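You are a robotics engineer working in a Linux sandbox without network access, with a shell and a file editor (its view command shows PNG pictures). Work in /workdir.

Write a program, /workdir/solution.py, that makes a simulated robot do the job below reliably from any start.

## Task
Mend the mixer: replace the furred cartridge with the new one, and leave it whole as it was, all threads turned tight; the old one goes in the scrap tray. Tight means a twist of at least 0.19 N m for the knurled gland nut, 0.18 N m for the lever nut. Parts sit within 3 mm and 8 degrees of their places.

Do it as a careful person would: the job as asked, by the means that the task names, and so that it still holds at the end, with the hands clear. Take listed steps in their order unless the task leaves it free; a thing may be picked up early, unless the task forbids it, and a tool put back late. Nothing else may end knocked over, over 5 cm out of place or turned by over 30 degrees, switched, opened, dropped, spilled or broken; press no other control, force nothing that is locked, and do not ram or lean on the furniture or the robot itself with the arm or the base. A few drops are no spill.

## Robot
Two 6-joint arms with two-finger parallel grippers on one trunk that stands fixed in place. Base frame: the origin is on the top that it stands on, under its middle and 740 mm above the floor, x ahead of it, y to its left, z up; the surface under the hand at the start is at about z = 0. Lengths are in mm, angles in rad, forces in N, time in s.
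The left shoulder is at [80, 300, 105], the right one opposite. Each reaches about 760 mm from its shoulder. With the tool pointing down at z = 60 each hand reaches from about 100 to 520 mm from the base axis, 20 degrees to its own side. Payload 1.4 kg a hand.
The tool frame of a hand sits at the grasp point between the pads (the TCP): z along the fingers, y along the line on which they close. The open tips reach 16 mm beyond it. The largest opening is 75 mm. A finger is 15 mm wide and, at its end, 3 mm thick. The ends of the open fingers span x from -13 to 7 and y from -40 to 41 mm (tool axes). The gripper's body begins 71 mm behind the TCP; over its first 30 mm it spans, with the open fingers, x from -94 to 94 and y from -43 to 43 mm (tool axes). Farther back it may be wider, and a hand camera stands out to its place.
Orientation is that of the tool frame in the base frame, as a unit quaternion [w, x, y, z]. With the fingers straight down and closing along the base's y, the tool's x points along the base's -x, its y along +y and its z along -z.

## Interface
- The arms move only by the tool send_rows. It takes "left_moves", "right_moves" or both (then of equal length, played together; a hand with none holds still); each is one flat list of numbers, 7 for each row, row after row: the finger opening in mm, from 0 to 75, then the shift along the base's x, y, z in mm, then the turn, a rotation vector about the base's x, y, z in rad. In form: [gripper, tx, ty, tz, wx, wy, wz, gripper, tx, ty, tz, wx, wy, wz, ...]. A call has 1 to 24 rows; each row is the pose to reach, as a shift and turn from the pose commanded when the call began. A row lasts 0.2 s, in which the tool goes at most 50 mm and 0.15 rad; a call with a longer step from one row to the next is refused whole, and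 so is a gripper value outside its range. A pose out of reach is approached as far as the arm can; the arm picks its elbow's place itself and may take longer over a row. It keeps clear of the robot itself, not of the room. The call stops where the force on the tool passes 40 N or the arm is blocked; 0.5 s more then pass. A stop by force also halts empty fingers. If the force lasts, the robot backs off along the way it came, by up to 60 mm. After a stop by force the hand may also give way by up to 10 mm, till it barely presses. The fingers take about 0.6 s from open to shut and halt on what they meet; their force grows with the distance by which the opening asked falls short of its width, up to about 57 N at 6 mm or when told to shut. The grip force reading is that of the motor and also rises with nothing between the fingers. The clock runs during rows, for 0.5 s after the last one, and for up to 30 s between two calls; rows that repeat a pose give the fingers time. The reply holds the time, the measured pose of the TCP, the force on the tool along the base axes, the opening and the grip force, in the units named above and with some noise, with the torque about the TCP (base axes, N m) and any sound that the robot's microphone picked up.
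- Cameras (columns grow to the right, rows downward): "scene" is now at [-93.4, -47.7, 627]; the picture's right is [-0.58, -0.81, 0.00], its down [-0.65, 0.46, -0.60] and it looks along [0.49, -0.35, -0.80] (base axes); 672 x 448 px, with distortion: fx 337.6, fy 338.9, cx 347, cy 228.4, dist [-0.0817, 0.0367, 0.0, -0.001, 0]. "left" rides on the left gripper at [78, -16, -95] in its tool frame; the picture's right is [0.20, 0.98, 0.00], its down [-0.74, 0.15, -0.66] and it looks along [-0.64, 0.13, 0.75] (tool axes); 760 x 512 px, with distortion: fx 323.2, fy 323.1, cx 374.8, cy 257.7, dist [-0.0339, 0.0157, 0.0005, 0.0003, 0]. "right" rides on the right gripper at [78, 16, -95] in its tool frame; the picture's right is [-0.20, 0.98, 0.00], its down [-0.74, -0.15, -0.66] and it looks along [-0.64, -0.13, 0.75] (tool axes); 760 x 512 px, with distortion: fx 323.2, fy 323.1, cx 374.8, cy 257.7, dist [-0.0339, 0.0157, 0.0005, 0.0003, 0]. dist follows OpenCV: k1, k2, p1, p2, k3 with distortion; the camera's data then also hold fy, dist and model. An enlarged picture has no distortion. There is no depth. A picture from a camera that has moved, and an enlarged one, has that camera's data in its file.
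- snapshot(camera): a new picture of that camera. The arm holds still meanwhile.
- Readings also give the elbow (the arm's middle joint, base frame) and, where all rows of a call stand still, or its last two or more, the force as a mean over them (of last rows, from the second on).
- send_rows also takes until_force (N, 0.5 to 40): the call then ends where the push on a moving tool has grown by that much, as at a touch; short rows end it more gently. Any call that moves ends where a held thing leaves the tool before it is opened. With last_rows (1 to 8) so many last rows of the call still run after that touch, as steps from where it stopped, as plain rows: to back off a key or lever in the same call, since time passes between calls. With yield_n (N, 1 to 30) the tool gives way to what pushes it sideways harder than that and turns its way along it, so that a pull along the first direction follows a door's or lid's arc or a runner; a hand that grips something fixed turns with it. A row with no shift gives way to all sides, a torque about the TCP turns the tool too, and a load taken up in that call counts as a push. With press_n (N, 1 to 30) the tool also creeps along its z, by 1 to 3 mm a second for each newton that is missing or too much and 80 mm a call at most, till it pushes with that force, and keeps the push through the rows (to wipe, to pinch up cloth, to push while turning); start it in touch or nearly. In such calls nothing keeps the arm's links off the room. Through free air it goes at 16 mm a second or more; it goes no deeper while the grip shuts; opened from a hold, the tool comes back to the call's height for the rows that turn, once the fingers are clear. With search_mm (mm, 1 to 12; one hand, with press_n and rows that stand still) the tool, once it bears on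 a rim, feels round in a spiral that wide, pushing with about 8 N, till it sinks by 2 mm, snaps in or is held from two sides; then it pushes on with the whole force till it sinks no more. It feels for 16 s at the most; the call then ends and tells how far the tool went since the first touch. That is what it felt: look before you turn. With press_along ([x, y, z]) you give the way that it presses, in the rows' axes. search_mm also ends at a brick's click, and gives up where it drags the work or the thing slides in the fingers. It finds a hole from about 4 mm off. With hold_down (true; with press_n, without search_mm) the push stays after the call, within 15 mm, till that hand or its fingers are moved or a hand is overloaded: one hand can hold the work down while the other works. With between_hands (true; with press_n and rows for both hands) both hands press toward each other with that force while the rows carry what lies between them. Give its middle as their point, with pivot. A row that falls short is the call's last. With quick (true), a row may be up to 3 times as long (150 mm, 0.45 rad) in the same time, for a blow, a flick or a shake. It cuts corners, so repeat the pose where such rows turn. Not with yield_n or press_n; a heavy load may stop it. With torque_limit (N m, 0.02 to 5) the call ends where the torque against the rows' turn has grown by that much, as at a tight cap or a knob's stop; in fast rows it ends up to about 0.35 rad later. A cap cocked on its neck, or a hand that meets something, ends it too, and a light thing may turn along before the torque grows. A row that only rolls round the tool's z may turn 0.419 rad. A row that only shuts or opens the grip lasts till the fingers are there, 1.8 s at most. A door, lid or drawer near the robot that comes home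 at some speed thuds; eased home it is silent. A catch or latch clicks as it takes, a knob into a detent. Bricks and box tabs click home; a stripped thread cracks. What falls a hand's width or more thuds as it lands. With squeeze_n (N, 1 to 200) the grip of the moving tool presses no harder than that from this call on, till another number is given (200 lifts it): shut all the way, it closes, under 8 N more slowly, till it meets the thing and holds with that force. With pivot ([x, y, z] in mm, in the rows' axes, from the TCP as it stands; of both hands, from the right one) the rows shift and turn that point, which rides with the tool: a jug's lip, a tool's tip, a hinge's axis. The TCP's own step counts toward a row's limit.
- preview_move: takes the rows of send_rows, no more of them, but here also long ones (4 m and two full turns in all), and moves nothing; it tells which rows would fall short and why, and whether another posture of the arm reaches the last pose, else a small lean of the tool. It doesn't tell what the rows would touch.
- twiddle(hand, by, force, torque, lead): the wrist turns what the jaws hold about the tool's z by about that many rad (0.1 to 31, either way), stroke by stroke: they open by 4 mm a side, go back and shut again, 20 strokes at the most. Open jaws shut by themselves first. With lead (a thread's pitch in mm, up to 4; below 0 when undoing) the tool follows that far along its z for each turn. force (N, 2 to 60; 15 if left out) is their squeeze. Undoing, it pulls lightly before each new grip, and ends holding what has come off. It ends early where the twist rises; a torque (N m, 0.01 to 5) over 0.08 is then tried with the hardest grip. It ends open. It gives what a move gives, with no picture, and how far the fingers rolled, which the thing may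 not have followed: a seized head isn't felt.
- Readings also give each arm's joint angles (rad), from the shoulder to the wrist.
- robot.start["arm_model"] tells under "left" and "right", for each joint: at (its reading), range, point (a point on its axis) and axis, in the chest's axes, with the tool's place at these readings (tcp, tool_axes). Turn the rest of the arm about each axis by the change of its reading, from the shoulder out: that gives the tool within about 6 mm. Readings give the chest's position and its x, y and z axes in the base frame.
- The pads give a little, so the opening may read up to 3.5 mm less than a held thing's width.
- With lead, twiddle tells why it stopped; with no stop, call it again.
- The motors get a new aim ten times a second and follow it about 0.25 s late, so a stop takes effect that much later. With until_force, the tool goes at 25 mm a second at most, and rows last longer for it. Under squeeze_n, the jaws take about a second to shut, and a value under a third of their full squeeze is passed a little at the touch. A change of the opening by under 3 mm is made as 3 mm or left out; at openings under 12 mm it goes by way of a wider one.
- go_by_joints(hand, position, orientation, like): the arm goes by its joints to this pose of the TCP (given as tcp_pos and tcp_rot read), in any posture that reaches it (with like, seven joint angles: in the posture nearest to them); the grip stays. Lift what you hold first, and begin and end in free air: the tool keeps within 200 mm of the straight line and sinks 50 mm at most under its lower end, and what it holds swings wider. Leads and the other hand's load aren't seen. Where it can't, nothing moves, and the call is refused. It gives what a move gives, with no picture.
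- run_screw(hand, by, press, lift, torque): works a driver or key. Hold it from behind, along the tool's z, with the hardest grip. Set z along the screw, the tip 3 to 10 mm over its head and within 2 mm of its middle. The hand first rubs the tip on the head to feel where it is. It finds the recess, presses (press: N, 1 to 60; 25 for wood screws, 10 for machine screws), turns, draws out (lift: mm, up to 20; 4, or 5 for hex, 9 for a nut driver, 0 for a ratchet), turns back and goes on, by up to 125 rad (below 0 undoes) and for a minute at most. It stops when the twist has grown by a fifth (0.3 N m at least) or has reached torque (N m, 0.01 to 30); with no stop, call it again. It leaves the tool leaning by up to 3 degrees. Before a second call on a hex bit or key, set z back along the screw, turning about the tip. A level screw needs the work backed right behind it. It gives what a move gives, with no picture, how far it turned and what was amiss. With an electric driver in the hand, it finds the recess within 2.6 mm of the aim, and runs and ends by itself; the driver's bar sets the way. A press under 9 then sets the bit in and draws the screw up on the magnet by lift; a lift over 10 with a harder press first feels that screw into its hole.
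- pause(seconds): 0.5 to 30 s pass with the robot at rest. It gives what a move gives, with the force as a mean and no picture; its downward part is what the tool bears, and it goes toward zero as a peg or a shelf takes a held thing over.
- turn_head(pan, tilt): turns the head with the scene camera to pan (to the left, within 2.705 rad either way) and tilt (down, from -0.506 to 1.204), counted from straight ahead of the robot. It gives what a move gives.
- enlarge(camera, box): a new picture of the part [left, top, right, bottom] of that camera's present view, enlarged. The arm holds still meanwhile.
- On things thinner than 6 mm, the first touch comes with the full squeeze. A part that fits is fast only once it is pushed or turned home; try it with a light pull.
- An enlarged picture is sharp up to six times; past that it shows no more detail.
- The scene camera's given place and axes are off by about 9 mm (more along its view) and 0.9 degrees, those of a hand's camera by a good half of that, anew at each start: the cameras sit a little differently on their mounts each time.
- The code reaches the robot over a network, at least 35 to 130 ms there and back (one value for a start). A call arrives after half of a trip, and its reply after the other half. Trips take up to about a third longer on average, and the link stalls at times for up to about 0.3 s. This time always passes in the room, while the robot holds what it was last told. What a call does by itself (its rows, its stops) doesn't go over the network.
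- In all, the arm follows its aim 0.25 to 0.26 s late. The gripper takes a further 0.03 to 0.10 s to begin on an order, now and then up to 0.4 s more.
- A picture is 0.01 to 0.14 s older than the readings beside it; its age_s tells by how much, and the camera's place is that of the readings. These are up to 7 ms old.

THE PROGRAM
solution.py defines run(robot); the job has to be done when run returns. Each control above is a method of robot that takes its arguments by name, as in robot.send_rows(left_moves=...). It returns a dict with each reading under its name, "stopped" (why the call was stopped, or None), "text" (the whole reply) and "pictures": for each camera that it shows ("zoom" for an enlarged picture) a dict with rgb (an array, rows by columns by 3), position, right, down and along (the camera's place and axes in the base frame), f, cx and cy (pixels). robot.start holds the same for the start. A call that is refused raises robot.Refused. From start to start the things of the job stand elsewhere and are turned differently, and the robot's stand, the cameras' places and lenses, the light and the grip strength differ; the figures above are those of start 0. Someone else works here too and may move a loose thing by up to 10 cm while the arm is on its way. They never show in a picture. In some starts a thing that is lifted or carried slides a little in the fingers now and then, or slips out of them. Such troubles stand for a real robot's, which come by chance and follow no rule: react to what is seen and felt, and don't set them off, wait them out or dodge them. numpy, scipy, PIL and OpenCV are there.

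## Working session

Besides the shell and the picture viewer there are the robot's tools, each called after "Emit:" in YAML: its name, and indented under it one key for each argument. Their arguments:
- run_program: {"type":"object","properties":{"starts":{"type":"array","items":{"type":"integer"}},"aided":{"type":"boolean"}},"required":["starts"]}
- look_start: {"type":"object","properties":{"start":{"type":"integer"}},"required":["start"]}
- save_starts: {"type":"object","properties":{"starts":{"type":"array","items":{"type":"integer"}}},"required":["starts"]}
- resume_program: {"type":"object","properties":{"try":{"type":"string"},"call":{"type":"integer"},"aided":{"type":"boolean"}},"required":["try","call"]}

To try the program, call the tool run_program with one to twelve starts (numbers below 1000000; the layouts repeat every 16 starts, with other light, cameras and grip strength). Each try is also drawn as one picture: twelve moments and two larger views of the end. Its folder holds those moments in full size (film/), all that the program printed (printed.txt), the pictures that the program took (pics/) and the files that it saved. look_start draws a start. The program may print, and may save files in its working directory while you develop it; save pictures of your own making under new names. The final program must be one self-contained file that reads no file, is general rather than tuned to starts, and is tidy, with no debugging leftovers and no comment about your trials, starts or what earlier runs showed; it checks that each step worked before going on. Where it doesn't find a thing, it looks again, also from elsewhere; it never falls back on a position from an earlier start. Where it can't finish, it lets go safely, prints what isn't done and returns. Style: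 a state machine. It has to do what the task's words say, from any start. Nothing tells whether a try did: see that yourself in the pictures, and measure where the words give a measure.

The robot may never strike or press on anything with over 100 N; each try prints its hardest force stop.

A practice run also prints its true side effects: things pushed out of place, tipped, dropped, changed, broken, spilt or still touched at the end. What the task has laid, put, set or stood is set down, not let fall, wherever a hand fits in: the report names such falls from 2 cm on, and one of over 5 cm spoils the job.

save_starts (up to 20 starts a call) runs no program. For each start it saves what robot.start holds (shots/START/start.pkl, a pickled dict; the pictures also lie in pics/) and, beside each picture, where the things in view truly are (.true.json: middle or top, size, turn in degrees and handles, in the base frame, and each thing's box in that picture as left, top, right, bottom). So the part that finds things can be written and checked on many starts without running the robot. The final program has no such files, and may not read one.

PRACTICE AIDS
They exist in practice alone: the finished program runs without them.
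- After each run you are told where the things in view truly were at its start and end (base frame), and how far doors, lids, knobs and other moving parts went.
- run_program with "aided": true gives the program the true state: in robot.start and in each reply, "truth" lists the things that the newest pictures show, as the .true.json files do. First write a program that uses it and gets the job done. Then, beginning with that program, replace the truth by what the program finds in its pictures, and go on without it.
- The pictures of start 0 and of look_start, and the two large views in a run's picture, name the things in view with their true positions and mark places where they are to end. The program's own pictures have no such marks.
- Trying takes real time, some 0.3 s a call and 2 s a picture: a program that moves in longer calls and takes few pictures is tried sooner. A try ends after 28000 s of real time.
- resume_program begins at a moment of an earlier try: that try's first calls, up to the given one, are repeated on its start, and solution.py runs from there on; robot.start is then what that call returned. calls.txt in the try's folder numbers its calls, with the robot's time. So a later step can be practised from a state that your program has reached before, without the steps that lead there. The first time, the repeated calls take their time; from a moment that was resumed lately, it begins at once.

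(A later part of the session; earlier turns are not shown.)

```bash
cd /workdir && cat src/h_watch.py src/i_hands.py
```

```text
# ---------------------------------------------------------------- going to look

class Watch(Bench):
    """Takes the hand through free air, and keeps what is known up to date from the cameras."""

    def __init__(self, robot):
        super().__init__(robot)
        self.scene = Eye(self.link, 'scene')

    def withdraw(self, level):
        """Raises the hand straight, as far as it can go, till it and what it holds are at this level."""
        arm = self.arm
        lowest = self.held_pose().p[2] if self.held else arm.pinch()[2]
        for height in np.arange(level - lowest, 8, -8):
            if joint_room(arm.solve(arm.pose().raised(height))) > 0.03:
                arm.rise(height)
                break

    def travel(self, tool, opening=75.0):
        """Takes the hand to a pose; unless it holds a part, it opens so far on the way."""
        arm = self.arm
        if apart(tool.p, arm.pose().p) > 70:
            self.withdraw(SAFE)
        arm.opening = arm.opening if self.held else opening
        arm.follow(self.room.route(arm, arm.reach(tool), max(arm.opening, arm.width), self.load()))
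        arm.check_arrival(tool)

    def visit(self, tools):
        """Takes the hand to each of these poses that exists, in turn."""
        for tool in filter(None, tools):
            self.travel(tool)
            yield tool

    def tour(self, point):
        """Takes the hand to see a point's surroundings from several sides, and then the whole table."""
        yield from self.visit(self.vantage(point, height, 100, roll) for roll, height in ((0, 150), (-0.8, 150), (0.8, 150)))
        yield from self.visit(map(self.lookout, (-1.1, -0.3, 0.6, 1.5)))

    def look_at_scene(self, points=None, pan=None):
        if pan is not None:
            self.link.call('turn_head', pan=pan, tilt=0.95)
        view = self.scene.take(None, points, margin=20)
        for arm in self.arms:
            cover_balls(view, arm.balls(), 8)
        return view

    def look_past_held(self):
        view = self.arm.look()
        if self.held:
            view.cover(self.held_pose()(self.held.corners), 3)
        return view

    def look_for_strangers(self, margin, but=()):
        """A picture with all known things but the board blanked out, and the cells at which it shows no mat."""
        view = self.look_past_held()
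        for thing in self.room.standing([self.room.table, *but]):
            for solid in thing.solids[thing is self.mixer:]:
                view.cover(thing.pose(solid.corners), margin)
        pixels = view.pixels(self.cells + 6 * UP)
        return view, view.shows(pixels) & ~is_mat(view.colours(pixels))

    def is_crowded(self, point):
        """Whether something has come onto the mat near this point; its place no longer counts as free."""
        strange = self.look_for_strangers(10)[1] & (self.free > 15) & (apart(self.cells, point) < 75)
        print('strange', strange.sum())
        if strange.sum() < 4:
            return False
        self.free = np.minimum(self.free, spacing(~strange) - 20)
        return True

    def spot(self, views, thing, least, step, yaws=None):
        """Notes where a thing is, by its colours, if the views show it."""
        score, pose = thing.scan(views, vec(300, -50), 680, step, yaws)
        if score > least:
            thing.pose = pose
        return score > least

    def map_table(self, views):
        """Notes where the views show bare mat."""
        ticks = np.arange(-600, 601, CELL)
        self.cells = (arm_base(self.arm.hand) + block(ticks, ticks, (0,))).reshape(len(ticks), -1, 3)
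        mat = np.any([view.shows(view.pixels(self.cells)) & is_mat(view.colours(view.pixels(self.cells))) for view in views], axis=0)
        if self.leaflet.pose:
            mat &= self.leaflet.pose.inverse()(self.cells)[..., 0] < 60
        mat = cv2.medianBlur(mat.astype(np.uint8), 3) > 0
        self.free = spacing(mat) - spacing(~mat)

    def find(self, part, swing=0.1, reach=9.0):
        """Whether an enlarged picture shows a part on the table about where it is thought to be; notes its pose."""
        view = self.arm.look(part.pose(part.corners), margin=40)
        seen = standing(view, part, part.pose, self.near(part), reach, swing)
        if not part.is_borne_out(view, seen):
            return False
        crosswise = part is self.new and ribs_lie_crosswise(view, seen.pose)
        part.pose = seen.pose @ Pose(R=turn_z(np.pi / 2 * crosswise))
        return True

    def look_up(self, part):
        """Goes to see a part at its place on the table."""
        height, extent = max(part.height + 45, SAFE), np.abs(part.corners[:, :2]).max() + 10
        tools = (self.vantage(part.pose.p, height, extent, roll) for roll in (0, -0.8, 0.8))
        return next(self.visit(tools), None) and self.find(part, part.swing, 18.0)

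    def locate(self, part):
        """Finds a part on the table, where it was last seen or else anywhere."""
        if not (self.look_up(part) or self.search(part)):
            raise Trouble(f'the {part.name} was not found')

    def candidates(self, part, yaws):
        """The poses, at these yaws, at which a part's edges best fit what is strange on the table."""
        view, strange = self.look_for_strangers(6, [part])
        strange = self.cells[strange & (self.free > -40)]
        tiles = [self.floor_under(tile) for tile in part.pose.p + square_of_shifts(600, 40) if (apart(strange, tile) < 45).sum() > 2]
        poses = [Pose(tile, turn_z(yaw)) @ part.rest for tile in tiles for yaw in yaws]
        return distinct(part.sweep(view, poses, square_of_shifts(22, 2), blur=1.5), 15)[:3]

    def search(self, part):
        """Whether a part can be found anywhere on the table; notes its pose."""
        last = part.pose
        yaws = np.arange(0, 2 * np.pi, 0.07) if part.period > np.pi else [last.yaw]
        for _ in itertools.chain([None], self.tour(last.p)):
            for pose in self.candidates(part, yaws):
                part.pose = pose
                if self.find(part, part.swing) and self.look_up(part):
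                    return True
                part.pose = last
        return False

    def find_on_mixer(self, part):
        """Whether a part that has slipped is caught on the mixer; notes its pose."""
        seat, rise = Pose(self.seat(part).p, turn_z(part.pose.yaw)), self.clear_height(part)
        leans = [seat.swung(lean, seat(UP * part.hold)) for lean in square_of_shifts(0.3, 0.1)]
        shifts, others = block((-1.5, 0, 1.5), (-1.5, 0, 1.5), np.arange(0, rise - 5)), [self.mixer, *self.stack]
        for _ in self.visit(self.vantage(seat.p, TOP + 35, 0, roll) for roll in (0, 0.8)):
            self.see_board()
            view = self.arm.look(seat(np.vstack([part.corners, part.corners + UP * rise])))
            for start in part.sweep(view, leans, shifts, others)[:3]:
                seen = part.sight(view, start, doubt((1.5, 1.5, 1.5), 0.04, 0.05), (1.5, 1, 0.6, 0.4), others)
                print('on mixer', '%.2f' % seen.edges, seen.pose.minus(seat))
                if part.is_borne_out(view, seen):
                    part.pose = upright(seen.pose)
                    return True
        return False

    def see_tray(self):
        """Notes the tray's place if the hand's camera shows it; returns that view."""
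        view = self.look_past_held()
        score, pose = self.tray.scan([view], self.tray.pose.p, 240, 3.0)
        print('tray %.2f' % score, pose.p - self.tray.pose.p)
        if score < 0.35:
            return None
        self.tray.pose = pose
        return view

    def find_tray(self):
        for _ in self.tour(self.tray.pose.p):
            view = self.see_tray()
            if view:
                return view
        raise Trouble('the scrap tray was not found')

    def tray_is_filled(self):
        view = self.find_tray()
        pixels = view.pixels(self.tray.pose(square_of_shifts(40, 4) + 10 * UP))
        print('filled %.2f' % (view.shows(pixels) & ~is_red(view.colours(pixels))).mean())
        return (view.shows(pixels) & ~is_red(view.colours(pixels))).mean() > 0.12

    def see_board(self, view=None):
        """Corrects the hand's place from what shows of the mixer's board."""
        view = view or self.look_past_held()
        blind = view.blind.copy()
        for thing in [self.mixer, *self.stack]:
            for solid in thing.solids[2 * (thing is self.mixer):]:
                view.cover(thing.pose(solid.corners), 2)
        seen = self.arm.see_board(view, self.mixer.pose)
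        view.blind = blind
        return seen

    def check_hold(self):
        """Sees how the held part lies in the fingers; tells whether that shows."""
        arm, part = self.arm, self.held
        if arm.is_empty():
            raise Trouble(f'the {part.name} slipped out')
        view = arm.look(self.held_pose()(part.corners), margin=30)
        tool, pose = arm.pose(), self.held_pose()
        axes = turn_z(heading(tool))
        leans = [pose.swung(axes[:, 1] * lean, tool(PINCH)) for lean in np.arange(-0.42, 0.43, 0.06)]
        swept = part.sweep(view, leans, block(np.arange(-7, 8), (0,), np.arange(-16, 8)) @ axes.T)[0]
        spread = doubt((1.5, 0.5, 1.5), (0.01, 0.03), 0.04 if part.period else 0.001, axes)
        kept, moved = (part.sight(view, start, spread, (1.5, 1, 0.6, 0.4), self.stack) for start in (pose, swept))
        seen = moved if moved.edges > kept.edges + 0.08 else kept
        if seen.edges > 0.4:
            self.grip = tool.inverse() @ seen.pose
        return seen.edges > 0.4


# ---------------------------------------------------------------- handling the parts

class Hands(Watch):
    """The motions that touch a part."""

    def approach(self, part, yaw, pitch):
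        """Brings the open fingers round a part, looking at it from above and from close by."""
        arm = self.arm
        self.travel(hand_at(np.r_[part.pose.p[:2], self.hover_height(part)], yaw, pitch), part.opening)
        for close in (False, True):
            if part in self.stack:
                self.see_board()
            elif not self.find(part, reach=6.0 if close else 10.0):
                raise Trouble(f'the {part.name} is not where it was')
            if part.period > np.pi:
                yaw += wrap(part.pose.yaw - yaw, np.pi)
            tool = hand_at(part.pose(UP * part.hold), yaw, pitch)
            if not close:
                arm.settle(tool.raised(arm.pose().p[2] - tool.p[2]), 2.0, 3)
                arm.slide(tool)
        arm.settle(tool, 0.7)

    def close_on(self, part):
        arm = self.arm
        if abs(arm.grip(0, part.squeeze) - part.width + 1) > 3.5:
            raise Trouble(f'the fingers missed the {part.name}')
        across = arm.pose().R[:, 1]
        self.grip = arm.pose().inverse() @ part.pose.moved(across * (across @ (arm.pinch() - part.pose(UP * part.hold))))

    def take_up(self, part):
        self.held, self.arm.burden, part.pose = part, part.weight, None
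        self.stack = [other for other in self.stack if other is not part]

    def give_over(self, pose):
        """Notes that the held part now stands by itself, at this pose."""
        self.held.pose, self.held, self.arm.burden = pose, None, 0.0

    def leave_on_mixer(self, pose):
        part = self.held
        self.give_over(pose)
        self.stack.append(part)
        part.wound, part.tight = 0.0, not part.pitch

    def is_caught(self):
        """Whether the held part is on the mixer still."""
        if not self.held:
            return False
        over = self.held_pose().p - self.seat(self.held).p
        return apart(over, 0) < 10 and over[2] < self.clear_height(self.held) - 9

    def let_go(self, part):
        self.arm.bear(rows=1)
        self.arm.grip(part.opening)

    def back_off(self, part):
        self.arm.rise(self.hover_height(part) - 2 - self.arm.pinch()[2])

    def pull(self, part, most):
        """Pulls at the top part, harder by steps up to so many N, and takes it up if it comes."""
        arm, start = self.arm, self.arm.pose()
        push = done = 0.0
        while push <= most:
            arm.slide(start.raised(done + 7), 8, push=push + part.weight)
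            gained, done = arm.pose().p[2] - start.p[2] - done, arm.pose().p[2] - start.p[2]
            if done > 4.5 + push / 2 and (arm.force[2] > -8 or done > part.gates[-1] + 3):
                self.take_up(part)
                return True
            push += 3.0 * (gained < 2)
        arm.bear()
        return False

    def yaws_to(self, nut, yaw):
        return np.linspace(self.facing(nut), yaw, int(abs(yaw - self.facing(nut)) / 0.1) + 2)[1:]

    def swing(self, nut, yaw, pitch):
        """Swings the open hand round a nut to this yaw."""
        tools = [hand_at(nut.pose(UP * nut.hold), y, pitch) for y in self.yaws_to(nut, yaw)]
        self.arm.follow([self.arm.reach(tool) for tool in tools], swing=0.24)
        return tools[-1]

    def regrip(self, nut, yaw, pitch):
        self.let_go(nut)
        tool = self.swing(nut, yaw, pitch)
        self.see_board()
        self.arm.settle(tool, 1.2, 4)
        self.close_on(nut)

    def screw(self, nut, yaw, push, lead=1.0):
        """Turns the gripped nut till the hand faces this yaw, following its thread."""
        arm, first = self.arm, self.facing(nut)
        angles = self.yaws_to(nut, yaw) - self.facing(nut, nut.pose @ self.grip.inverse())
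        poses = [nut.pose.moved(vec(0, 0, max(lead * nut.pitch * angle / (2 * np.pi), nut.seat - nut.pose.p[2]), 0, 0, angle))
                 for angle in angles]
        arm.follow([arm.reach(pose @ self.grip.inverse()) for pose in poses], swing=0.12, push=push)
        nut.pose, nut.wound = poses[-1], nut.wound + first - self.facing(nut)

    def hold_over(self, place, height):
        """The pose of the tool that holds the part so far above a place."""
        return (place @ self.grip.inverse()).raised(height)

    def pass_gate(self, seat, gate):
        """Lowers the held part through a narrow place, trying round about if it lands on the rim."""
        arm, part = self.arm, self.held
        shifts = np.vstack([np.zeros((2, 3)), circle(0.9, 0, 4), circle(1.8, 0, 5)])
        for attempt, (shift, twist) in enumerate(zip(shifts, itertools.cycle((0, 0, 0.05, -0.05)))):
            arm.slide(self.hold_over(seat, gate + 4), 8)
            if attempt or gate == part.gates[0]:
                self.see_board()
                self.check_hold()
            tool = self.hold_over(seat.moved(np.r_[shift, 0, 0, twist * (part.period > 0)]), 0)
            arm.settle(tool.raised(gate + 3), 0.4)
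            arm.rise(tool.p[2] + gate - 5 - arm.pose().p[2], 3)
            print('gate', gate, attempt, '%.1f' % (arm.pose().p[2] - tool.p[2]), arm.pose().minus(tool) * [1, 1, 0, 57, 57, 57], arm.force)
            if arm.pose().p[2] < tool.p[2] + gate - 2:
                return
        raise Trouble(f'the {part.name} does not go on')

    def press_home(self, seat):
        """Presses the held part down, harder by steps, till it is at its seat; the lever needs a firm push."""
        arm, tool = self.arm, self.hold_over(seat, 0)
        for push in np.arange(0, 33, 4):
            arm.slide(tool.raised(-2), 5, push=-push)
            print('press', push, '%.1f' % (arm.pose().p[2] - tool.p[2]), arm.pose().minus(tool) * [1, 1, 0, 57, 57, 57], arm.force)
            if arm.pose().p[2] < tool.p[2] + 1.0 and push >= self.held.push:
                break

    def set_down(self, place):
        """Lowers the held part from above a place till it stands, and lets go."""
        arm, part = self.arm, self.held
        arm.slide(self.hold_over(place, 32), 20)
        self.check_hold()
        tool = self.hold_over(place, 0)
        arm.slide(tool.raised(6), 8)
        for depth in (3, 7, 11):
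            arm.slide(tool.raised(-depth), 4)
            if arm.pose().p[2] > tool.p[2] - depth + 2.5:
                break
        standing_at = upright(self.held_pose())
        standing_at.p[2] = np.clip(standing_at.p[2], place.p[2] - 6, place.p[2] + 6)
        self.give_over(standing_at @ part.rest)
        self.let_go(part)
        self.back_off(part)
```

```bash
cd /workdir && cat src/j_job.py src/z_main.py; cat dev/build.sh; cat dev/w.py
```

```text
# ---------------------------------------------------------------- the job

TIGHT = 0.32         # N m, beyond the wrist's own friction
MOST_TROUBLES = 14


class Job(Hands):
    """The state machine. Each state is a method that returns the next one.

    `chores` are states that are due before all else. The top part is `askew` if it has to come off again;
    the held part is `fumbled` if it has to be put down and gripped anew; a `lost` part has slipped away.
    """

    def __init__(self, robot):
        super().__init__(robot)
        self.chores = [self.find_mixer, self.make_way, self.calibrate, self.survey]
        self.scrapped = self.askew = self.fumbled = False
        self.lost = None

    def run(self):
        state, troubles = self.decide, 0
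        while state:
            try:
                state = state()
            except Trouble as trouble:
                print(f'{state.__name__}: {trouble}')
                troubles += 1
                state = self.recover if troubles < MOST_TROUBLES else self.give_up

    def decide(self):
        """Chooses the next state from where the parts are."""
        if self.chores:
            return self.chores[0]
        if self.held is self.old and not self.fumbled:
            return self.scrap
        if self.held:
            return self.fit if self.scrapped and not self.fumbled else self.park
        if self.lost:
            return self.hunt
        if self.undoing() or (self.stack and not self.stack[-1].tight):
            return self.take_hold
        return self.finish if self.scrapped and self.stack == self.wanted else self.fetch

    def undoing(self):
        return self.askew or self.old in self.stack

    def chore_done(self):
        self.chores.pop(0)
        return self.decide

    # States that prepare.

    def find_mixer(self):
        for pan in None, 0.0, -0.6, 0.6:
            view = self.look_at_scene(pan=pan)
            board = board_in_scene(view, self.mixer)
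            if board:
                break
        else:
            raise Trouble('the mixer was not found')
        self.mixer.pose = board = sharpen_board(self.look_at_scene(board(BOARD_CORNERS)), board)
        for part in self.stack:
            part.pose = board.raised(part.seat)
        self.spot([view], self.leaflet, 0.3, 7.0, board.yaw + np.arange(-0.7, 0.7, 0.03))
        self.spot([view], self.tray, 0.4, 5.0)
        self.spot([view], self.new, 0.2, 4.0, [0])
        self.spot([view], self.bottle, 0.2, 6.0)
        self.arm = min(self.arms, key=self.awkwardness)
        return self.chore_done

    def make_way(self):
        """Folds the idle arm away."""
        idle = next(arm for arm in self.arms if arm is not self.arm)

        def merit(tool):
            return min(self.room.clearance(idle, [tool], 75), 60) + 0.3 * min(np.linalg.norm(tool.p - self.mixer.pose.p), 420)

        yaws = SIDE[idle.hand] * np.arange(0, 1.7, 0.2)
        tool = max((hand_at(arm_base(idle.hand) + turn_z(yaw) @ vec(215, 0, 200), yaw, -0.25) for yaw in yaws), key=merit)
        idle.follow(self.room.route(idle, idle.reach(tool), 75))
        self.room.things.append(fixture('idle arm', Balls(idle.balls() + [0, 0, 0, 15])))
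        return self.chore_done

    def calibrate(self):
        """Learns where the hand truly is from its fingers, the board and the lever nut, seen from several sides."""
        arm, nut, fingers, views = self.arm, self.stack[-1], False, 0
        stands = (0, 185), (-0.8, 172), (-1.5, 162), (0, 160), (0.8, 172), (1.5, 162)
        for _ in self.visit(self.vantage(self.mixer.pose.p, height, 100, roll) for roll, height in stands):
            fingers = fingers or arm.see_fingers()
            view = arm.look()
            if self.see_board(view):
                views += 1
                seen = standing(view, nut, nut.pose, (), 5.0)
                if nut.is_borne_out(view, seen):
                    arm.see_point(view, seen.pose(UP * nut.hold), nut.pose(UP * nut.hold))
        if not fingers or views < 2:
            raise Trouble('the hand camera could not be calibrated')
        shift = arm.error[6:9] * [1, 1, 0]
        arm.error[6:9] -= shift
        for thing in self.mixer, self.tray, self.leaflet, self.bottle, *self.parts:
            thing.pose = thing.pose and thing.pose.moved(-shift)
        return self.chore_done

    def survey(self):
        """Looks over the table for the tray, the new cartridge and free places."""
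        close, far = [], []
        for asides, pan in ((-0.3, 0.6, 1.5), None), ((2.1, 1.05), -0.9), ((0.15, -1.1), 0.9):
            close += [self.arm.look() for _ in self.visit(map(self.lookout, asides))]
            far.append(self.look_at_scene(pan=pan))
            for thing, least, step, yaws in (self.tray, 0.4, 4.0, None), (self.new, 0.2, 3.0, [0]), (self.bottle, 0.3, 5.0, None):
                if not self.spot(close, thing, least, step, yaws):
                    self.spot(far, thing, least, step, yaws)
            if close and self.tray.pose and self.new.pose:
                self.map_table(close + far)
                return self.chore_done
        raise Trouble('the scrap tray or the new cartridge was not found')

    # States that take the mixer apart.

    def take_hold(self):
        """Grips the top part of the mixer."""
        part = self.stack[-1]
        self.approach(part, *self.choose_grasp(part, self.tray_places() if part is self.old else ()))
        self.close_on(part)
        if not part.pitch:
            return self.pull_off
        return self.undo if self.undoing() else self.tighten

    def undo(self):
        """Unscrews a nut in strokes, of which the last ends where the hand can rise; a light pull tells if it is free."""
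        nut = self.stack[-1]
        middle, pitch = self.choose_grasp(nut)
        low, high = self.arc(nut, pitch, middle)
        nut.tight = False
        for _ in range(10):
            left = max(nut.wound + 1.2, 0) - (middle - self.facing(nut))
            strokes = np.ceil(left / max(high - low, 0.1))
            for _ in range(int(strokes)):
                self.screw(nut, high, -1.0)
                self.regrip(nut, high - left / strokes, pitch)
            self.screw(nut, middle, -1.0)
            if self.pull(nut, 6):
                return self.lift_clear
            self.regrip(nut, low, pitch)
        raise Trouble(f'the {nut.name} does not come off')

    def pull_off(self):
        part = self.stack[-1]
        if not self.pull(part, 34):
            raise Trouble(f'the {part.name} is stuck')
        return self.lift_clear

    def lift_clear(self):
        part, self.askew = self.held, False
        clear = Pose(self.seat(part).p + UP * self.clear_height(part), upright(self.held_pose()).R)
        self.arm.slide(self.hold_over(clear, 0), 8)
        self.check_hold()
        self.withdraw(clear.p[2] + 4)
        if self.is_caught():
            raise Trouble(f'the {part.name} does not come clear')
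        return self.decide

    def park(self):
        """Stands the held part on the mat, at a place that is seen to be free."""
        place = self.parking_place(self.held)
        self.travel(self.hold_over(place, SAFE))
        if not self.is_crowded(place.p):
            self.set_down(place)
            self.fumbled = False
        return self.decide

    def scrap(self):
        """Stands the furred cartridge in the tray."""
        self.find_tray()
        place = self.place_for(self.tray_places(), [self.tray])
        self.travel(self.hold_over(place, SAFE))
        self.see_tray()
        if np.abs(self.tray.pose.inverse()(place.p)[:2]).max() > 34:
            raise Trouble('the scrap tray is not where it was')
        self.chores.append(self.check_tray)
        self.set_down(place)
        return self.decide

    def check_tray(self):
        self.scrapped = not self.held and self.tray_is_filled()
        self.lost = None if self.held or self.scrapped else self.old
        return self.chore_done

    # States that put it together.

    def fetch(self):
        """Takes up the part that is due from the table."""
        part = self.wanted[len(self.stack)] if self.scrapped else self.old
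        self.locate(part)
        if self.is_crowded(part.pose.p):
            for other in self.near(part, 190):
                if other not in (self.mixer, self.old, *self.stack):
                    self.locate(other)
            self.locate(part)
        self.approach(part, *self.choose_grasp(part, [self.seat(part)] if self.scrapped else self.tray_places()))
        self.close_on(part)
        self.take_up(part)
        self.arm.rise(25)
        self.check_hold()
        return self.decide

    def fit(self):
        """Lowers the held part onto the mixer."""
        arm, part = self.arm, self.held
        seat = self.place_for([self.seat(part)], [self.mixer, *self.stack])
        self.travel(self.hold_over(seat, self.clear_height(part)))
        self.see_board()
        if not self.check_hold():
            raise Trouble(f'the {part.name} has shifted in the fingers')
        arm.settle(self.hold_over(seat, self.clear_height(part)), 1.5, 3)
        for gate in part.gates:
            self.pass_gate(seat, gate)
        if part.pitch:
            arm.slide(self.hold_over(seat, 3 * part.pitch - 3), 4)
        else:
            self.press_home(seat)
        self.leave_on_mixer(Pose(np.r_[seat.p[:2], self.held_pose().p[2]], seat.R))
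        if part.pitch:
            return self.start_thread
        self.chores.append(self.check_seat)
        self.let_go(part)
        self.back_off(part)
        return self.decide

    def start_thread(self):
        """Turns the nut back on its thread's start, so that the first stroke forward is a long one."""
        nut = self.stack[-1]
        self.screw(nut, self.arc(nut, pitch_of(self.arm.pose()), self.facing(nut))[1], -1.0, 0.0)
        nut.wound = 0.0
        return self.tighten

    def tighten(self):
        """Screws a nut on in steps that shorten as the twist grows."""
        arm, nut = self.arm, self.stack[-1]
        middle, pitch = self.choose_grasp(nut)
        low, high = self.arc(nut, pitch_of(arm.pose()), self.facing(nut))
        drag, twist, before = [0.06], 0.0, 0.0
        while twist < TIGHT or before < 0.5 * TIGHT:
            if nut.wound > THREAD + 4 * np.pi:
                self.askew, nut.wound = True, 0.0
                raise Trouble(f'the {nut.name} does not get tight')
            step = np.clip(0.8 * (TIGHT - twist), 0.05, 0.25)
            if self.facing(nut) - step < low:
                low, high = self.arc(nut, pitch, middle)
                self.regrip(nut, high, pitch)
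            self.screw(nut, self.facing(nut) - step, -2.0)
            before, twist = twist, arm.torque[2] - np.median(drag)
            print('%.2f:%.2f:%.1f' % (nut.wound, arm.torque[2], arm.pinch()[2] - nut.hold - nut.seat), end=' ')
            if twist < 0.1:
                drag.append(arm.torque[2])
        if nut.wound < THREAD - 2 * np.pi:
            self.askew = True
            raise Trouble(f'the {nut.name} jams before it is home')
        nut.tight = True
        self.chores.append(self.check_seat)
        self.let_go(nut)
        self.swing(nut, middle, pitch)
        self.back_off(nut)
        return self.decide

    def check_seat(self):
        """Sees from above that the top part sits at its height, and where the spindle stands."""
        part = self.stack[-1]
        self.see_board()
        view = self.arm.look(self.mixer.pose(drum(34, part.seat, max(TOP, part.seat + part.height), 8)))
        seen = standing(view, part, part.pose, self.near(part), 3.0, 0.07)
        spindle = standing(view, self.new, self.new.pose, self.near(self.new), 2.5, 0.07)
        if spindle.edges > 0.6 and abs(spindle.pose.p[2] - self.new.seat) < 2.5:
            self.new.pose = upright(spindle.pose)
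        print('seat', part.name, seen.pose.minus(self.mixer.pose.raised(part.seat)) * [1, 1, 1, 57, 57, 57], '%.2f' % seen.edges,
              'spindle', spindle.pose.minus(self.mixer.pose.raised(34)) * [1, 1, 1, 57, 57, 57], '%.2f' % spindle.edges)
        if seen.edges > 0.5:
            part.pose = upright(seen.pose)
        self.chore_done()
        if part.pose.p[2] > part.seat + 2.5:
            self.askew = True
            raise Trouble(f'the {part.name} is not home')
        return self.decide

    def finish(self):
        next(self.visit(map(self.lookout, (0.5, 1.0, -0.5, 0.0))), None)
        print('The mixer is mended.')

    # States for when a step has not worked.

    def recover(self):
        """Takes the strain off the hand and draws it back; a part that is caught on the mixer is left there."""
        arm = self.arm
        if not arm:
            return self.decide
        arm.bear()
        if self.held and arm.is_empty():
            self.lost, last = self.held, self.held_pose()
            self.give_over(Pose(self.floor_under(last.p), turn_z(last.yaw)) @ self.lost.rest)
        elif self.fumbled and self.is_caught():
            self.askew = True
            self.leave_on_mixer(upright(self.held_pose()))
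        self.fumbled = bool(self.held)
        if not self.held:
            arm.grip(max(arm.opening, arm.width + 18))
        self.withdraw(TOP + 22 if apart(arm.pinch(), self.mixer.pose.p) < 60 else SAFE)
        if self.is_caught():
            raise Trouble(f'the {self.held.name} is caught on the mixer')
        if arm.adrift:
            arm.resume_aim()
        return self.decide

    def hunt(self):
        """Looks for a part that has slipped out of the fingers: on the mixer, in the tray or on the table."""
        part = self.lost
        if apart(part.pose.p, self.mixer.pose.p) < 30 and self.find_on_mixer(part):
            self.stack.append(part)
            self.askew, part.wound = True, 0.0
        elif part is self.old and self.tray_is_filled():
            self.scrapped, part.pose = True, self.tray_places()[0]
        else:
            self.locate(part)
        self.lost = None
        return self.decide

    def give_up(self):
        """Lets go safely and tells what is left to do."""
        for step in self.recover, self.put_by, self.recover, self.put_by:
            try:
                step()
            except Trouble as trouble:
                print(f'give_up: {trouble}')
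        left = ['the furred cartridge is not in the tray'] * (not self.scrapped)
        left += [f'the {part.name} is not fitted' for part in self.wanted if part not in self.stack]
        left += [f'the {part.name} is not tight' for part in self.stack if not part.tight]
        left += [f'the {part.name} is not home' for part in self.stack[-1:] if self.askew]
        print('Not done:', '; '.join(left) or 'the hand is not known to be clear')

    def put_by(self):
        """Parks the part that is still held, if any."""
        while self.held:
            self.park()


def run(robot):
    Job(robot).run()
#!/bin/sh
# usage: [STATE=file BASE=n] build.sh files...
cd /workdir; cat src/[a-y]_*.py dev/harness.py > dev/S.py; cat dev/S.py "$@" > solution.py
if [ -n "$STATE" ]; then echo "STATE='$(base64 -w0 $STATE)'" >> solution.py; else echo "STATE=None" >> solution.py; fi
echo "BASE=${BASE:-0}" >> solution.py


def wrapm(cls,name,after=None,before=None):
    old=getattr(cls,name)
    def new(s,*a,**k):
        if before: before(s,*a,**k)
        r=old(s,*a,**k)
        if after: after(s,r,*a,**k)
        return r
    new.__name__=name; setattr(cls,name,new)
LAST={}
def _look(a,v,*x,**k):
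    LAST['view']=v; LAST['n']=REC[0].n; save_view('v%04d'%REC[0].n,v)
wrapm(Arm,'look',_look)
wrapm(Job,'look_at_scene',lambda j,v,*a,**k: save_view('s%04d'%REC[0].n,v))
def _sight(th,r,view,pose,spread,reaches,others=()): LAST['sight']=(th,r,view,others); LAST.setdefault('all',[]).append((th,r,view,others,pose))
wrapm(Thing,'sight',_sight)
def shot(tag,th,r,view,others):
    cv2.imwrite('o%04d_%s.jpg'%(LAST['n'],tag),overlay(view,th,r.pose,others,'%d %s %s e%.2f'%(LAST['n'],tag,th.name,r.edges)))
TN={'lever':'mixer lever','red ring':'scald stop ring','gland nut':'knurled gland nut','white ring':'pressure ring'}
def tru(j,part,pose):
    t=REC[0].truth.get(TN.get(part.name,part.name)); m=REC[0].truth.get('_board')
    if not t or m is None: return ''
    c=j.mixer.pose(m.inverse()(t['centre'])); mine=pose(part.corners.min(0)/2+part.corners.max(0)/2)
    return 'TRUE d%s yaw %.1f tilt %s'%(mine-c,deg(wrap(pose.yaw-(np.radians(t['yaw']+90)-m.yaw+j.mixer.pose.yaw),part.period or 1e-6)),t['tilt'])
_standing=standing
def standing(view,th,pose,others,*a,**k):
    r=_standing(view,th,pose,others,*a,**k); LAST['sight']=(th,r,view,others); LAST.setdefault('all',[]).append((th,r,view,others,pose)); return r
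def _find(j,r,part,*a,**k):
    th,s,v,o=LAST['sight']; shot('find',th,s,v,o)
    print('  [%d] find'%REC[0].n,part.name,r,s.pose.p,'yaw %.1f e%.2f c0'%(deg(part.pose.yaw),s.edges),tru(j,part,part.pose))
wrapm(Job,'find',_find)
def _hold0(j,*a,**k): LAST['grip']=j.grip; LAST['all']=[]
def _hold(j,r,*a,**k):
    th,r,v,o,_=max(LAST['all'],key=lambda x:x[1].edges); shot('hold',th,r,v,o); T=j.arm.pose(); ax=turn_z(heading(T)); P=T@j.grip; d=(P@Pose(UP*th.hold)).minus(T@LAST['grip']@Pose(UP*th.hold))
    print('  [%d] hold'%REC[0].n,th.name,'moved',np.r_[d[:3]@ax,d[3:]@ax]*D,'e%.2f w%.1f'%(r.edges,j.arm.width),tru(j,th,P))
wrapm(Job,'check_hold',_hold,_hold0)
def _seat0(j,*a): LAST['all']=[]
def _seat(j,r):
    d={th.name:(th,s,v,o) for th,s,v,o,_ in LAST['all']}
    for i,x in enumerate(d.values()): shot('seat%d'%i,*x)
wrapm(Job,'check_seat',_seat,_seat0)
def _sb0(a,*x,**k): LAST['p']=a.pose()@Pose(PINCH)
wrapm(Arm,'see_board',lambda a,r,*x,**k: print('  [%d] board'%REC[0].n,r,(a.pose()@Pose(PINCH)).minus(LAST['p'])*D),_sb0)
wrapm(Arm,'see_point',lambda a,r,v,s,p: print('  [%d] point'%REC[0].n,s-p,'err',a.error[:6]*57.3,a.error[6:12]))
def _st0(a,*x,**k): LAST['n0']=REC[0].n
wrapm(Arm,'settle',lambda a,r,goal,*x,**k: print('  [%d] settle'%REC[0].n,REC[0].n-LAST['n0'],(a.pose()@Pose(PINCH)).minus(goal@Pose(PINCH))*D),_st0)
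wrapm(Arm,'grip',lambda a,r,o,*x,**k: print('  [%d] grip %.0f -> %.1f'%(REC[0].n,o,a.width),a.pinch(),'F',a.force,'T',a.torque))
def pose_out(P): return None if P is None else (P.p,P.R)
_TI=Trouble.__init__
def _ti(s,*a):
    _TI(s,*a); print('TRUTH',{k[:7]:(t['centre'],t['yaw'],t['tilt']) for k,t in REC[0].truth.items() if k[0]!='_'}); say('[%d] TROUBLE'%REC[0].n,str(a[0])[:90],[f.name for f in traceback.extract_stack() if f.name not in('new','run','<module>','_ti')][-5:])
Trouble.__init__=_ti
MOST_TROUBLES=6
def run(robot):
    r=Rec(robot); j=Job(r); t=r.truth.get('chrome sleeve')
    if t: r.truth['_board']=Pose(t['centre'][:2]+[0],turn_z(np.radians(t['yaw']+90)))
    for name in STATES:
        def before(j,*a,name=name,**k):
            LAST['all']=[]
            print('[%d] %.0fs == %s'%(r.n,r.clock,name),j.held and j.held.name or '',[p.name[:3] for p in j.stack][-1:]); flush()
        wrapm(Job,name,None,before)
    j.chores=[getattr(j,c.__name__) for c in j.chores]
    try: j.run()
    except Exception as e:
        say('[%d] %.0fs EXC'%(r.n,r.clock),repr(e),[f.name for f in traceback.extract_tb(e.__traceback__) if f.name!='new'][2:],traceback.extract_tb(e.__traceback__)[-1].lineno); print(traceback.format_exc())
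        try: j.arm.look(); j.look_at_scene()
        except Exception: pass
    finally: r.save()
    say('end',TRACE[-1].strip()[:200])
STATES='make_way calibrate survey take_hold undo pull_off park scrap fetch fit tighten finish recover hunt give_up check_tray'.split()
```

```bash
cd /workdir && cat dev/t12.py && cat dev/mock.py && cat dev/harness.py && ls && ls -d */ | head; ls tries 2>/dev/null | tail -15
```

```text
import sys; sys.path.insert(0,'dev')
from S import *
import S,builtins,glob,re; print=builtins.print
TN={'lever':'mixer lever','red ring':'scald stop ring','gland nut':'knurled gland nut','white ring':'pressure ring','bottle':'body wash bottle'}
def scenes(pattern,want=lambda st:'see_board' in st):
    for run in sorted(glob.glob('runs/'+pattern)):
        try: L=pickle.load(open(run+'/log.pkl','rb'))
        except Exception: continue
        truth={}; B=None
        for n,name,kw,d,st in L:
            t=d.get('truth'); t=t['things'] if isinstance(t,dict) else t
            truth.update({x['name']:x for x in t or [] if 'centre' in x})
            if B is None: B=Pose(truth['chrome sleeve']['centre'][:2]+[0],turn_z(np.radians(truth['chrome sleeve']['yaw']+90)))
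            if name=='snapshot' and kw['camera']!='scene' and want(st): yield run,n,dict(truth),B,kw['camera'],{x['name'] for x in t or []}
def world(v,truth,B):
    b=sharpen_board(v,B); M=b@B.inverse()
    mixer,tray,leaf,bot=mixer_body(),scrap_tray(),leaflet(),bottle(); mixer.pose=b; out=[mixer]
    for th in [tray,leaf,bot]+mixer_parts():
        t=truth.get(TN.get(th.name,th.name))
        if not t: continue
        mid=(th.corners.min(0)+th.corners.max(0))/2
        P=Pose(t['centre'],turn_z(np.radians(t['yaw']+90)))@Pose(-mid)
        if th.name=='lever' and P.p[2]<10: P=Pose(P.p*[1,1,0],P.R)@th.rest
        th.pose=M@P; out.append(th)
    out+=[fixture('post',Drum(50,0,700))]+[fixture('foot',s,arm_base(h)) for h in SIDE for s in (Drum(60,0,130),Box((-42,42),(-105,105),(0,8)))]
    return out
def cover(v,things,m=6):
    for th in things:
        for s in th.solids:
            P=th.pose(s.corners)
            if ((P-v.pose.p)@v.pose.R[:,2]).max()>0: v.cover(P,m)
def strangers(view,middle,radius):
    cells=middle*[1,1,0]+square_of_shifts(radius,3)+6*UP
    px=view.pixels(cells); return cells[view.shows(px)&~is_mat(view.colours(px))]
def seek(view,part,middle,radius,yaws):
    strange=strangers(view,middle,radius+40)
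    tiles=[t for t in middle*[1,1,0]+square_of_shifts(radius,40) if (np.linalg.norm(strange-t,axis=1)<45).sum()>8]
    if not tiles: return []
    return part.sweep(view,[Pose(t,turn_z(y))@part.rest for t in tiles for y in yaws],square_of_shifts(22,2),blur=1.5)
if __name__=='__main__':
  rng=np.random.default_rng(0); res={}; ims=[]
  sc=list(scenes('027_start*')); print(len(sc))
  for i in rng.permutation(len(sc))[:int(sys.argv[1])]:
    run,n,truth,B,hand,seen=sc[i]
    v=load_view(run+'/v%04d'%n); W=world(v,truth,B); blind=v.blind.copy()
    for th in W:
        if not isinstance(th,Part) or th.pose.p[2]>8 or th.name.startswith('furred') or TN.get(th.name,th.name) not in seen: continue
        v.blind=blind.copy(); cover(v,[o for o in W if o is not th])
        if v.shows(v.pixels(th.pose(th.corners))).mean()<.9: continue
        a=rng.uniform(0,7); mid=th.pose.p+rng.uniform(30,100)*vec(np.cos(a),np.sin(a),0)
        t=time.time()
        c=seek(v,th,mid,120,th.pose.yaw+np.arange(-.2,.21,.05) if th.period>4 else [0])
        d=[np.linalg.norm((p.p-th.pose.p)[:2]) for p in c]; rank=next((k for k,x in enumerate(d) if x<18),99)
        own=len(strangers(v,th.pose.p,45)); e=standing(v,th,c[0],[],4,.1) if c else None
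        res.setdefault(th.name,[]).append((rank,own,time.time()-t,e.edges if e else 0,e.colours if e else 0))
        if rank>1 and c: print(run[5:],n,th.name,rank,np.round(d[:4]),'%.1f'%v.pixels_per_mm(th.pose.p)); ims.append(overlay(v,th,c[0],text='%s %d %s'%(run[9:],n,th.name)))
  for k,r in res.items(): r=np.array(r); print(k,len(r),'ranks',np.bincount(np.minimum(r[:,0],5).astype(int)),'cells',np.percentile(r[:,1],[0,10,50]),"e",np.percentile(r[:,3],[0,10,50]),"c",np.percentile(r[:,4],[0,10,50]))
  for k,im in enumerate(ims[:12]): cv2.imwrite('/tmp/f%02d.jpg'%k,im)
import sys; sys.path.insert(0,'dev')
import S
from S import *
import json,traceback,builtins
from builtins import print
def go(i,verbose=False,draw=None):
    st=pickle.load(open('shots/%d/start.pkl'%i,'rb')); tr={}
    for c in ('left','right','scene'): tr.update({t['name']:t for t in json.load(open('shots/%d/pics/000_%s.true.json'%(i,c)))['things'] if 'centre' in t})
    class R:
        start=st; Refused=KeyError
        def snapshot(s,camera): return {'pictures':{camera:st['pictures'][camera]}}
        def enlarge(s,camera,box): return {'pictures':{'zoom':st['pictures'][camera]}}
    j=Job(R()); log=[]; out=[]
    def follow(a,path,*x,**k): a.q=path[-1]; a.width=a.opening if not j.held else j.held.width; log.append(len(path))
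    Arm.follow=follow
    def settle(a,g,*x,**k): a.q=a.reach(g)
    Arm.settle=settle; Arm.bear=lambda *a,**k:None
    def grip(a,o,s=None): a.opening=o; a.width=o; return o
    Arm.grip=grip; Arm.see_fingers=lambda a:True; Arm.see_board=lambda *a:True
    Job.see_board=lambda *a:True; Job.check_hold=lambda s:True; Job.check_seat=lambda s:s.chore_done(); Job.see_tray=lambda s:True; Job.is_crowded=lambda *a:False; Job.tray_is_filled=lambda s:s.find_tray(); S.standing=lambda v,t,p,*a:Sighting(p,0); Job.find=lambda *a,**k:True
    def close_on(s,part):
        s.arm.width=part.width; s.arm.opening=0; s.grip=s.arm.pose().inverse()@part.pose
        t=s.arm.pose(); y=heading(t); d='%s(%.1f %.1f)'%(part.name[:3],wrap(y-s.arm.azimuth(t.p)),-np.arcsin(t.R[:2,2]@turn_z(y)[:2,0]))
        if sys._getframe(1).f_code.co_name!='regrip': out.append(d)
    Job.close_on=close_on
    def tighten(s):
        n=s.stack[-1]; n.tight=True; m,p=s.choose_grasp(n); s.let_go(n); s.swing(n,m,p); s.let_go(n); s.back_off(n); return s.decide
    Job.tighten=tighten
    def tp(n): t=tr[n]; return Pose(t['centre'][:2]+[0],turn_z(np.radians(t['yaw']+90)))
    survey=SURVEY
    def spot(s,views,thing,*a,**k):
        n={'bottle':'body wash bottle'}.get(thing.name,thing.name)
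        if thing is s.leaflet: thing.pose=tp(n)@Pose([-96.5,0,0])
        elif n in tr: thing.pose=tp(n)
        return True
    Job.spot=spot
    def sv(s):
        r=survey(s); cells=s.cells
        ok=np.min([t.distance(cells+8*UP) for t in s.room.standing([s.room.table])],0)
        ok=np.minimum(ok,np.maximum(60-s.leaflet.pose.inverse()(cells)[...,0],0)); ok=np.minimum(ok,(cells@s.mixer.pose.R[:,0])+(150 if abs(s.mixer.pose.yaw)>.4 else 120))
        for h in SIDE: ok=np.minimum(ok,Box((-40,40),(-104,104),(-9,9)).distance(cells-arm_base(h)))
        s.free=ok; return r
    Job.survey=sv
    def sd(s,place):
        SD(s,place); out.append('->(%d,%d)'%tuple(place.p[:2]))
    Job.set_down=sd
    def arc(s,*a):
        r=ARC(s,*a)
        if sys._getframe(1).f_code.co_name=='undo': out.append('arc%.1f'%(r[1]-r[0]))
        return r
    Job.arc=arc
    S.print=lambda *a,**k:None
    t=time.time()
    j.chores=[getattr(j,n) for n in ('find_mixer','make_way','calibrate','survey')]; state=j.decide
    try:
        while state: state=state()
    except Trouble as e:
        out.append('TROUBLE %s %s'%(e,[f.name for f in traceback.extract_tb(e.__traceback__)][1:]))
    print(i,j.arm.hand,'%.1fs'%(time.time()-t),' '.join(out))
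    return j
def FT(s):
    t=s.vantage(s.tray.pose.p,130,100); s.travel(t)
SURVEY=Job.survey; SD=Job.set_down; ARC=Job.arc
if __name__=='__main__':
    for i in (map(int,sys.argv[1:]) if sys.argv[1:] else range(16)): go(i,len(sys.argv)>1)


import pickle, base64, time, builtins, traceback, sys
np.set_printoptions(precision=2, suppress=True, linewidth=200)
TRACE=[]; REC=[None]
def print(*a,end='\n'):
    TRACE.append(' '.join(map(str,a))+end)
def say(*a):
    print(*a); builtins.print(*a)
def flush(): open('trace.txt','w').write(''.join(TRACE))
class Rec:
    def __init__(s, robot, n=0): s.r=robot; s.Refused=robot.Refused; s.start=robot.start; s.n=n; s.log=[]; s.truth={}; s.keep('start',{},robot.start); REC[0]=s
    def keep(s,name,kw,r):
        d={k:v for k,v in r.items() if k!='pictures'}
        d['pictures']={k:{a:b for a,b in v.items() if a!='rgb'} for k,v in r.get('pictures',{}).items()}
        s.clock=r.get('clock',getattr(s,'clock',0)); s.last=r
        t=r.get('truth')
        if t: s.truth.update({x['name']:x for x in (t['things'] if isinstance(t,dict) else t) if 'centre' in x})
        f=sys._getframe(2); st=[]
        while f and len(st)<9: st.append(f.f_code.co_name); f=f.f_back
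        s.log.append((s.n,name,kw,d,st))
    def __getattr__(s,name):
        if name.startswith('__'): raise AttributeError(name)
        def f(**kw):
            s.n+=1
            try: r=getattr(s.r,name)(**kw)
            except s.Refused as e: say('   [%d] refused'%s.n,name,e); raise
            s.keep(name,kw,r)
            x=[l for l in r['text'].split('\n') if l and not l.startswith(('clock','left_','right_','chest','head')) and 'joints allow' not in l and 'stops so far' not in l and not l.startswith('truth')]
            if name=='send_rows':
                if x or r['stopped']: say('   [%d]'%s.n,str(r['stopped'] or x)[:200])
            elif name not in('snapshot','enlarge'): print('   [%d]'%s.n,name,r['stopped'],str(x)[:200])
            return r
        return f
    def save(s): pickle.dump(s.log,open('log.pkl','wb')); flush()
def save_view(name,view):
    cv2.imwrite(name+'.jpg',np.clip(view.image,0,255).astype(np.uint8)[...,::-1],[cv2.IMWRITE_JPEG_QUALITY,97,cv2.IMWRITE_JPEG_SAMPLING_FACTOR,cv2.IMWRITE_JPEG_SAMPLING_FACTOR_444])
    pickle.dump((view.pose.p,view.pose.R,view.focal,view.centre,view.lens,cv2.imencode('.png',view.blind)[1]),open(name+'.cam','wb'))
def load_view(name):
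    import os
    name=name[:-4] if name[-4]=='.' else name
    p,R,f,c,k,*b=pickle.load(open(name+'.cam','rb'))
    v=View(dict(f=f[0],fy=f[1],cx=c[0],cy=c[1],dist=k,rgb=cv2.imread(name+('.png' if os.path.exists(name+'.png') else '.jpg'))[...,::-1]),Pose(p,R))
    if b: v.blind=cv2.imdecode(b[0],0)
    return v
def deg(x): return np.degrees(x)
def overlay(v,th,pose,others=(),text=''):
    im=np.clip(v.image,0,255).astype(np.uint8).copy(); im[v.blind>0]=im[v.blind>0]//2+40
    L=th.outline(v,pose,others)
    for p in np.clip(v.pixels(pose(L.points)),-99,9999): cv2.circle(im,tuple(np.int32(p*16)),20,(255,0,255),-1,cv2.LINE_AA,4)
    cv2.putText(im,text,(8,26),0,.8,(255,255,0),2)
    return im[...,::-1]
D=np.array([1,1,1,57.3,57.3,57.3])
dev
pics
runs
shots
solution.py
src
start0
dev/
pics/
runs/
shots/
src/
start0/
```

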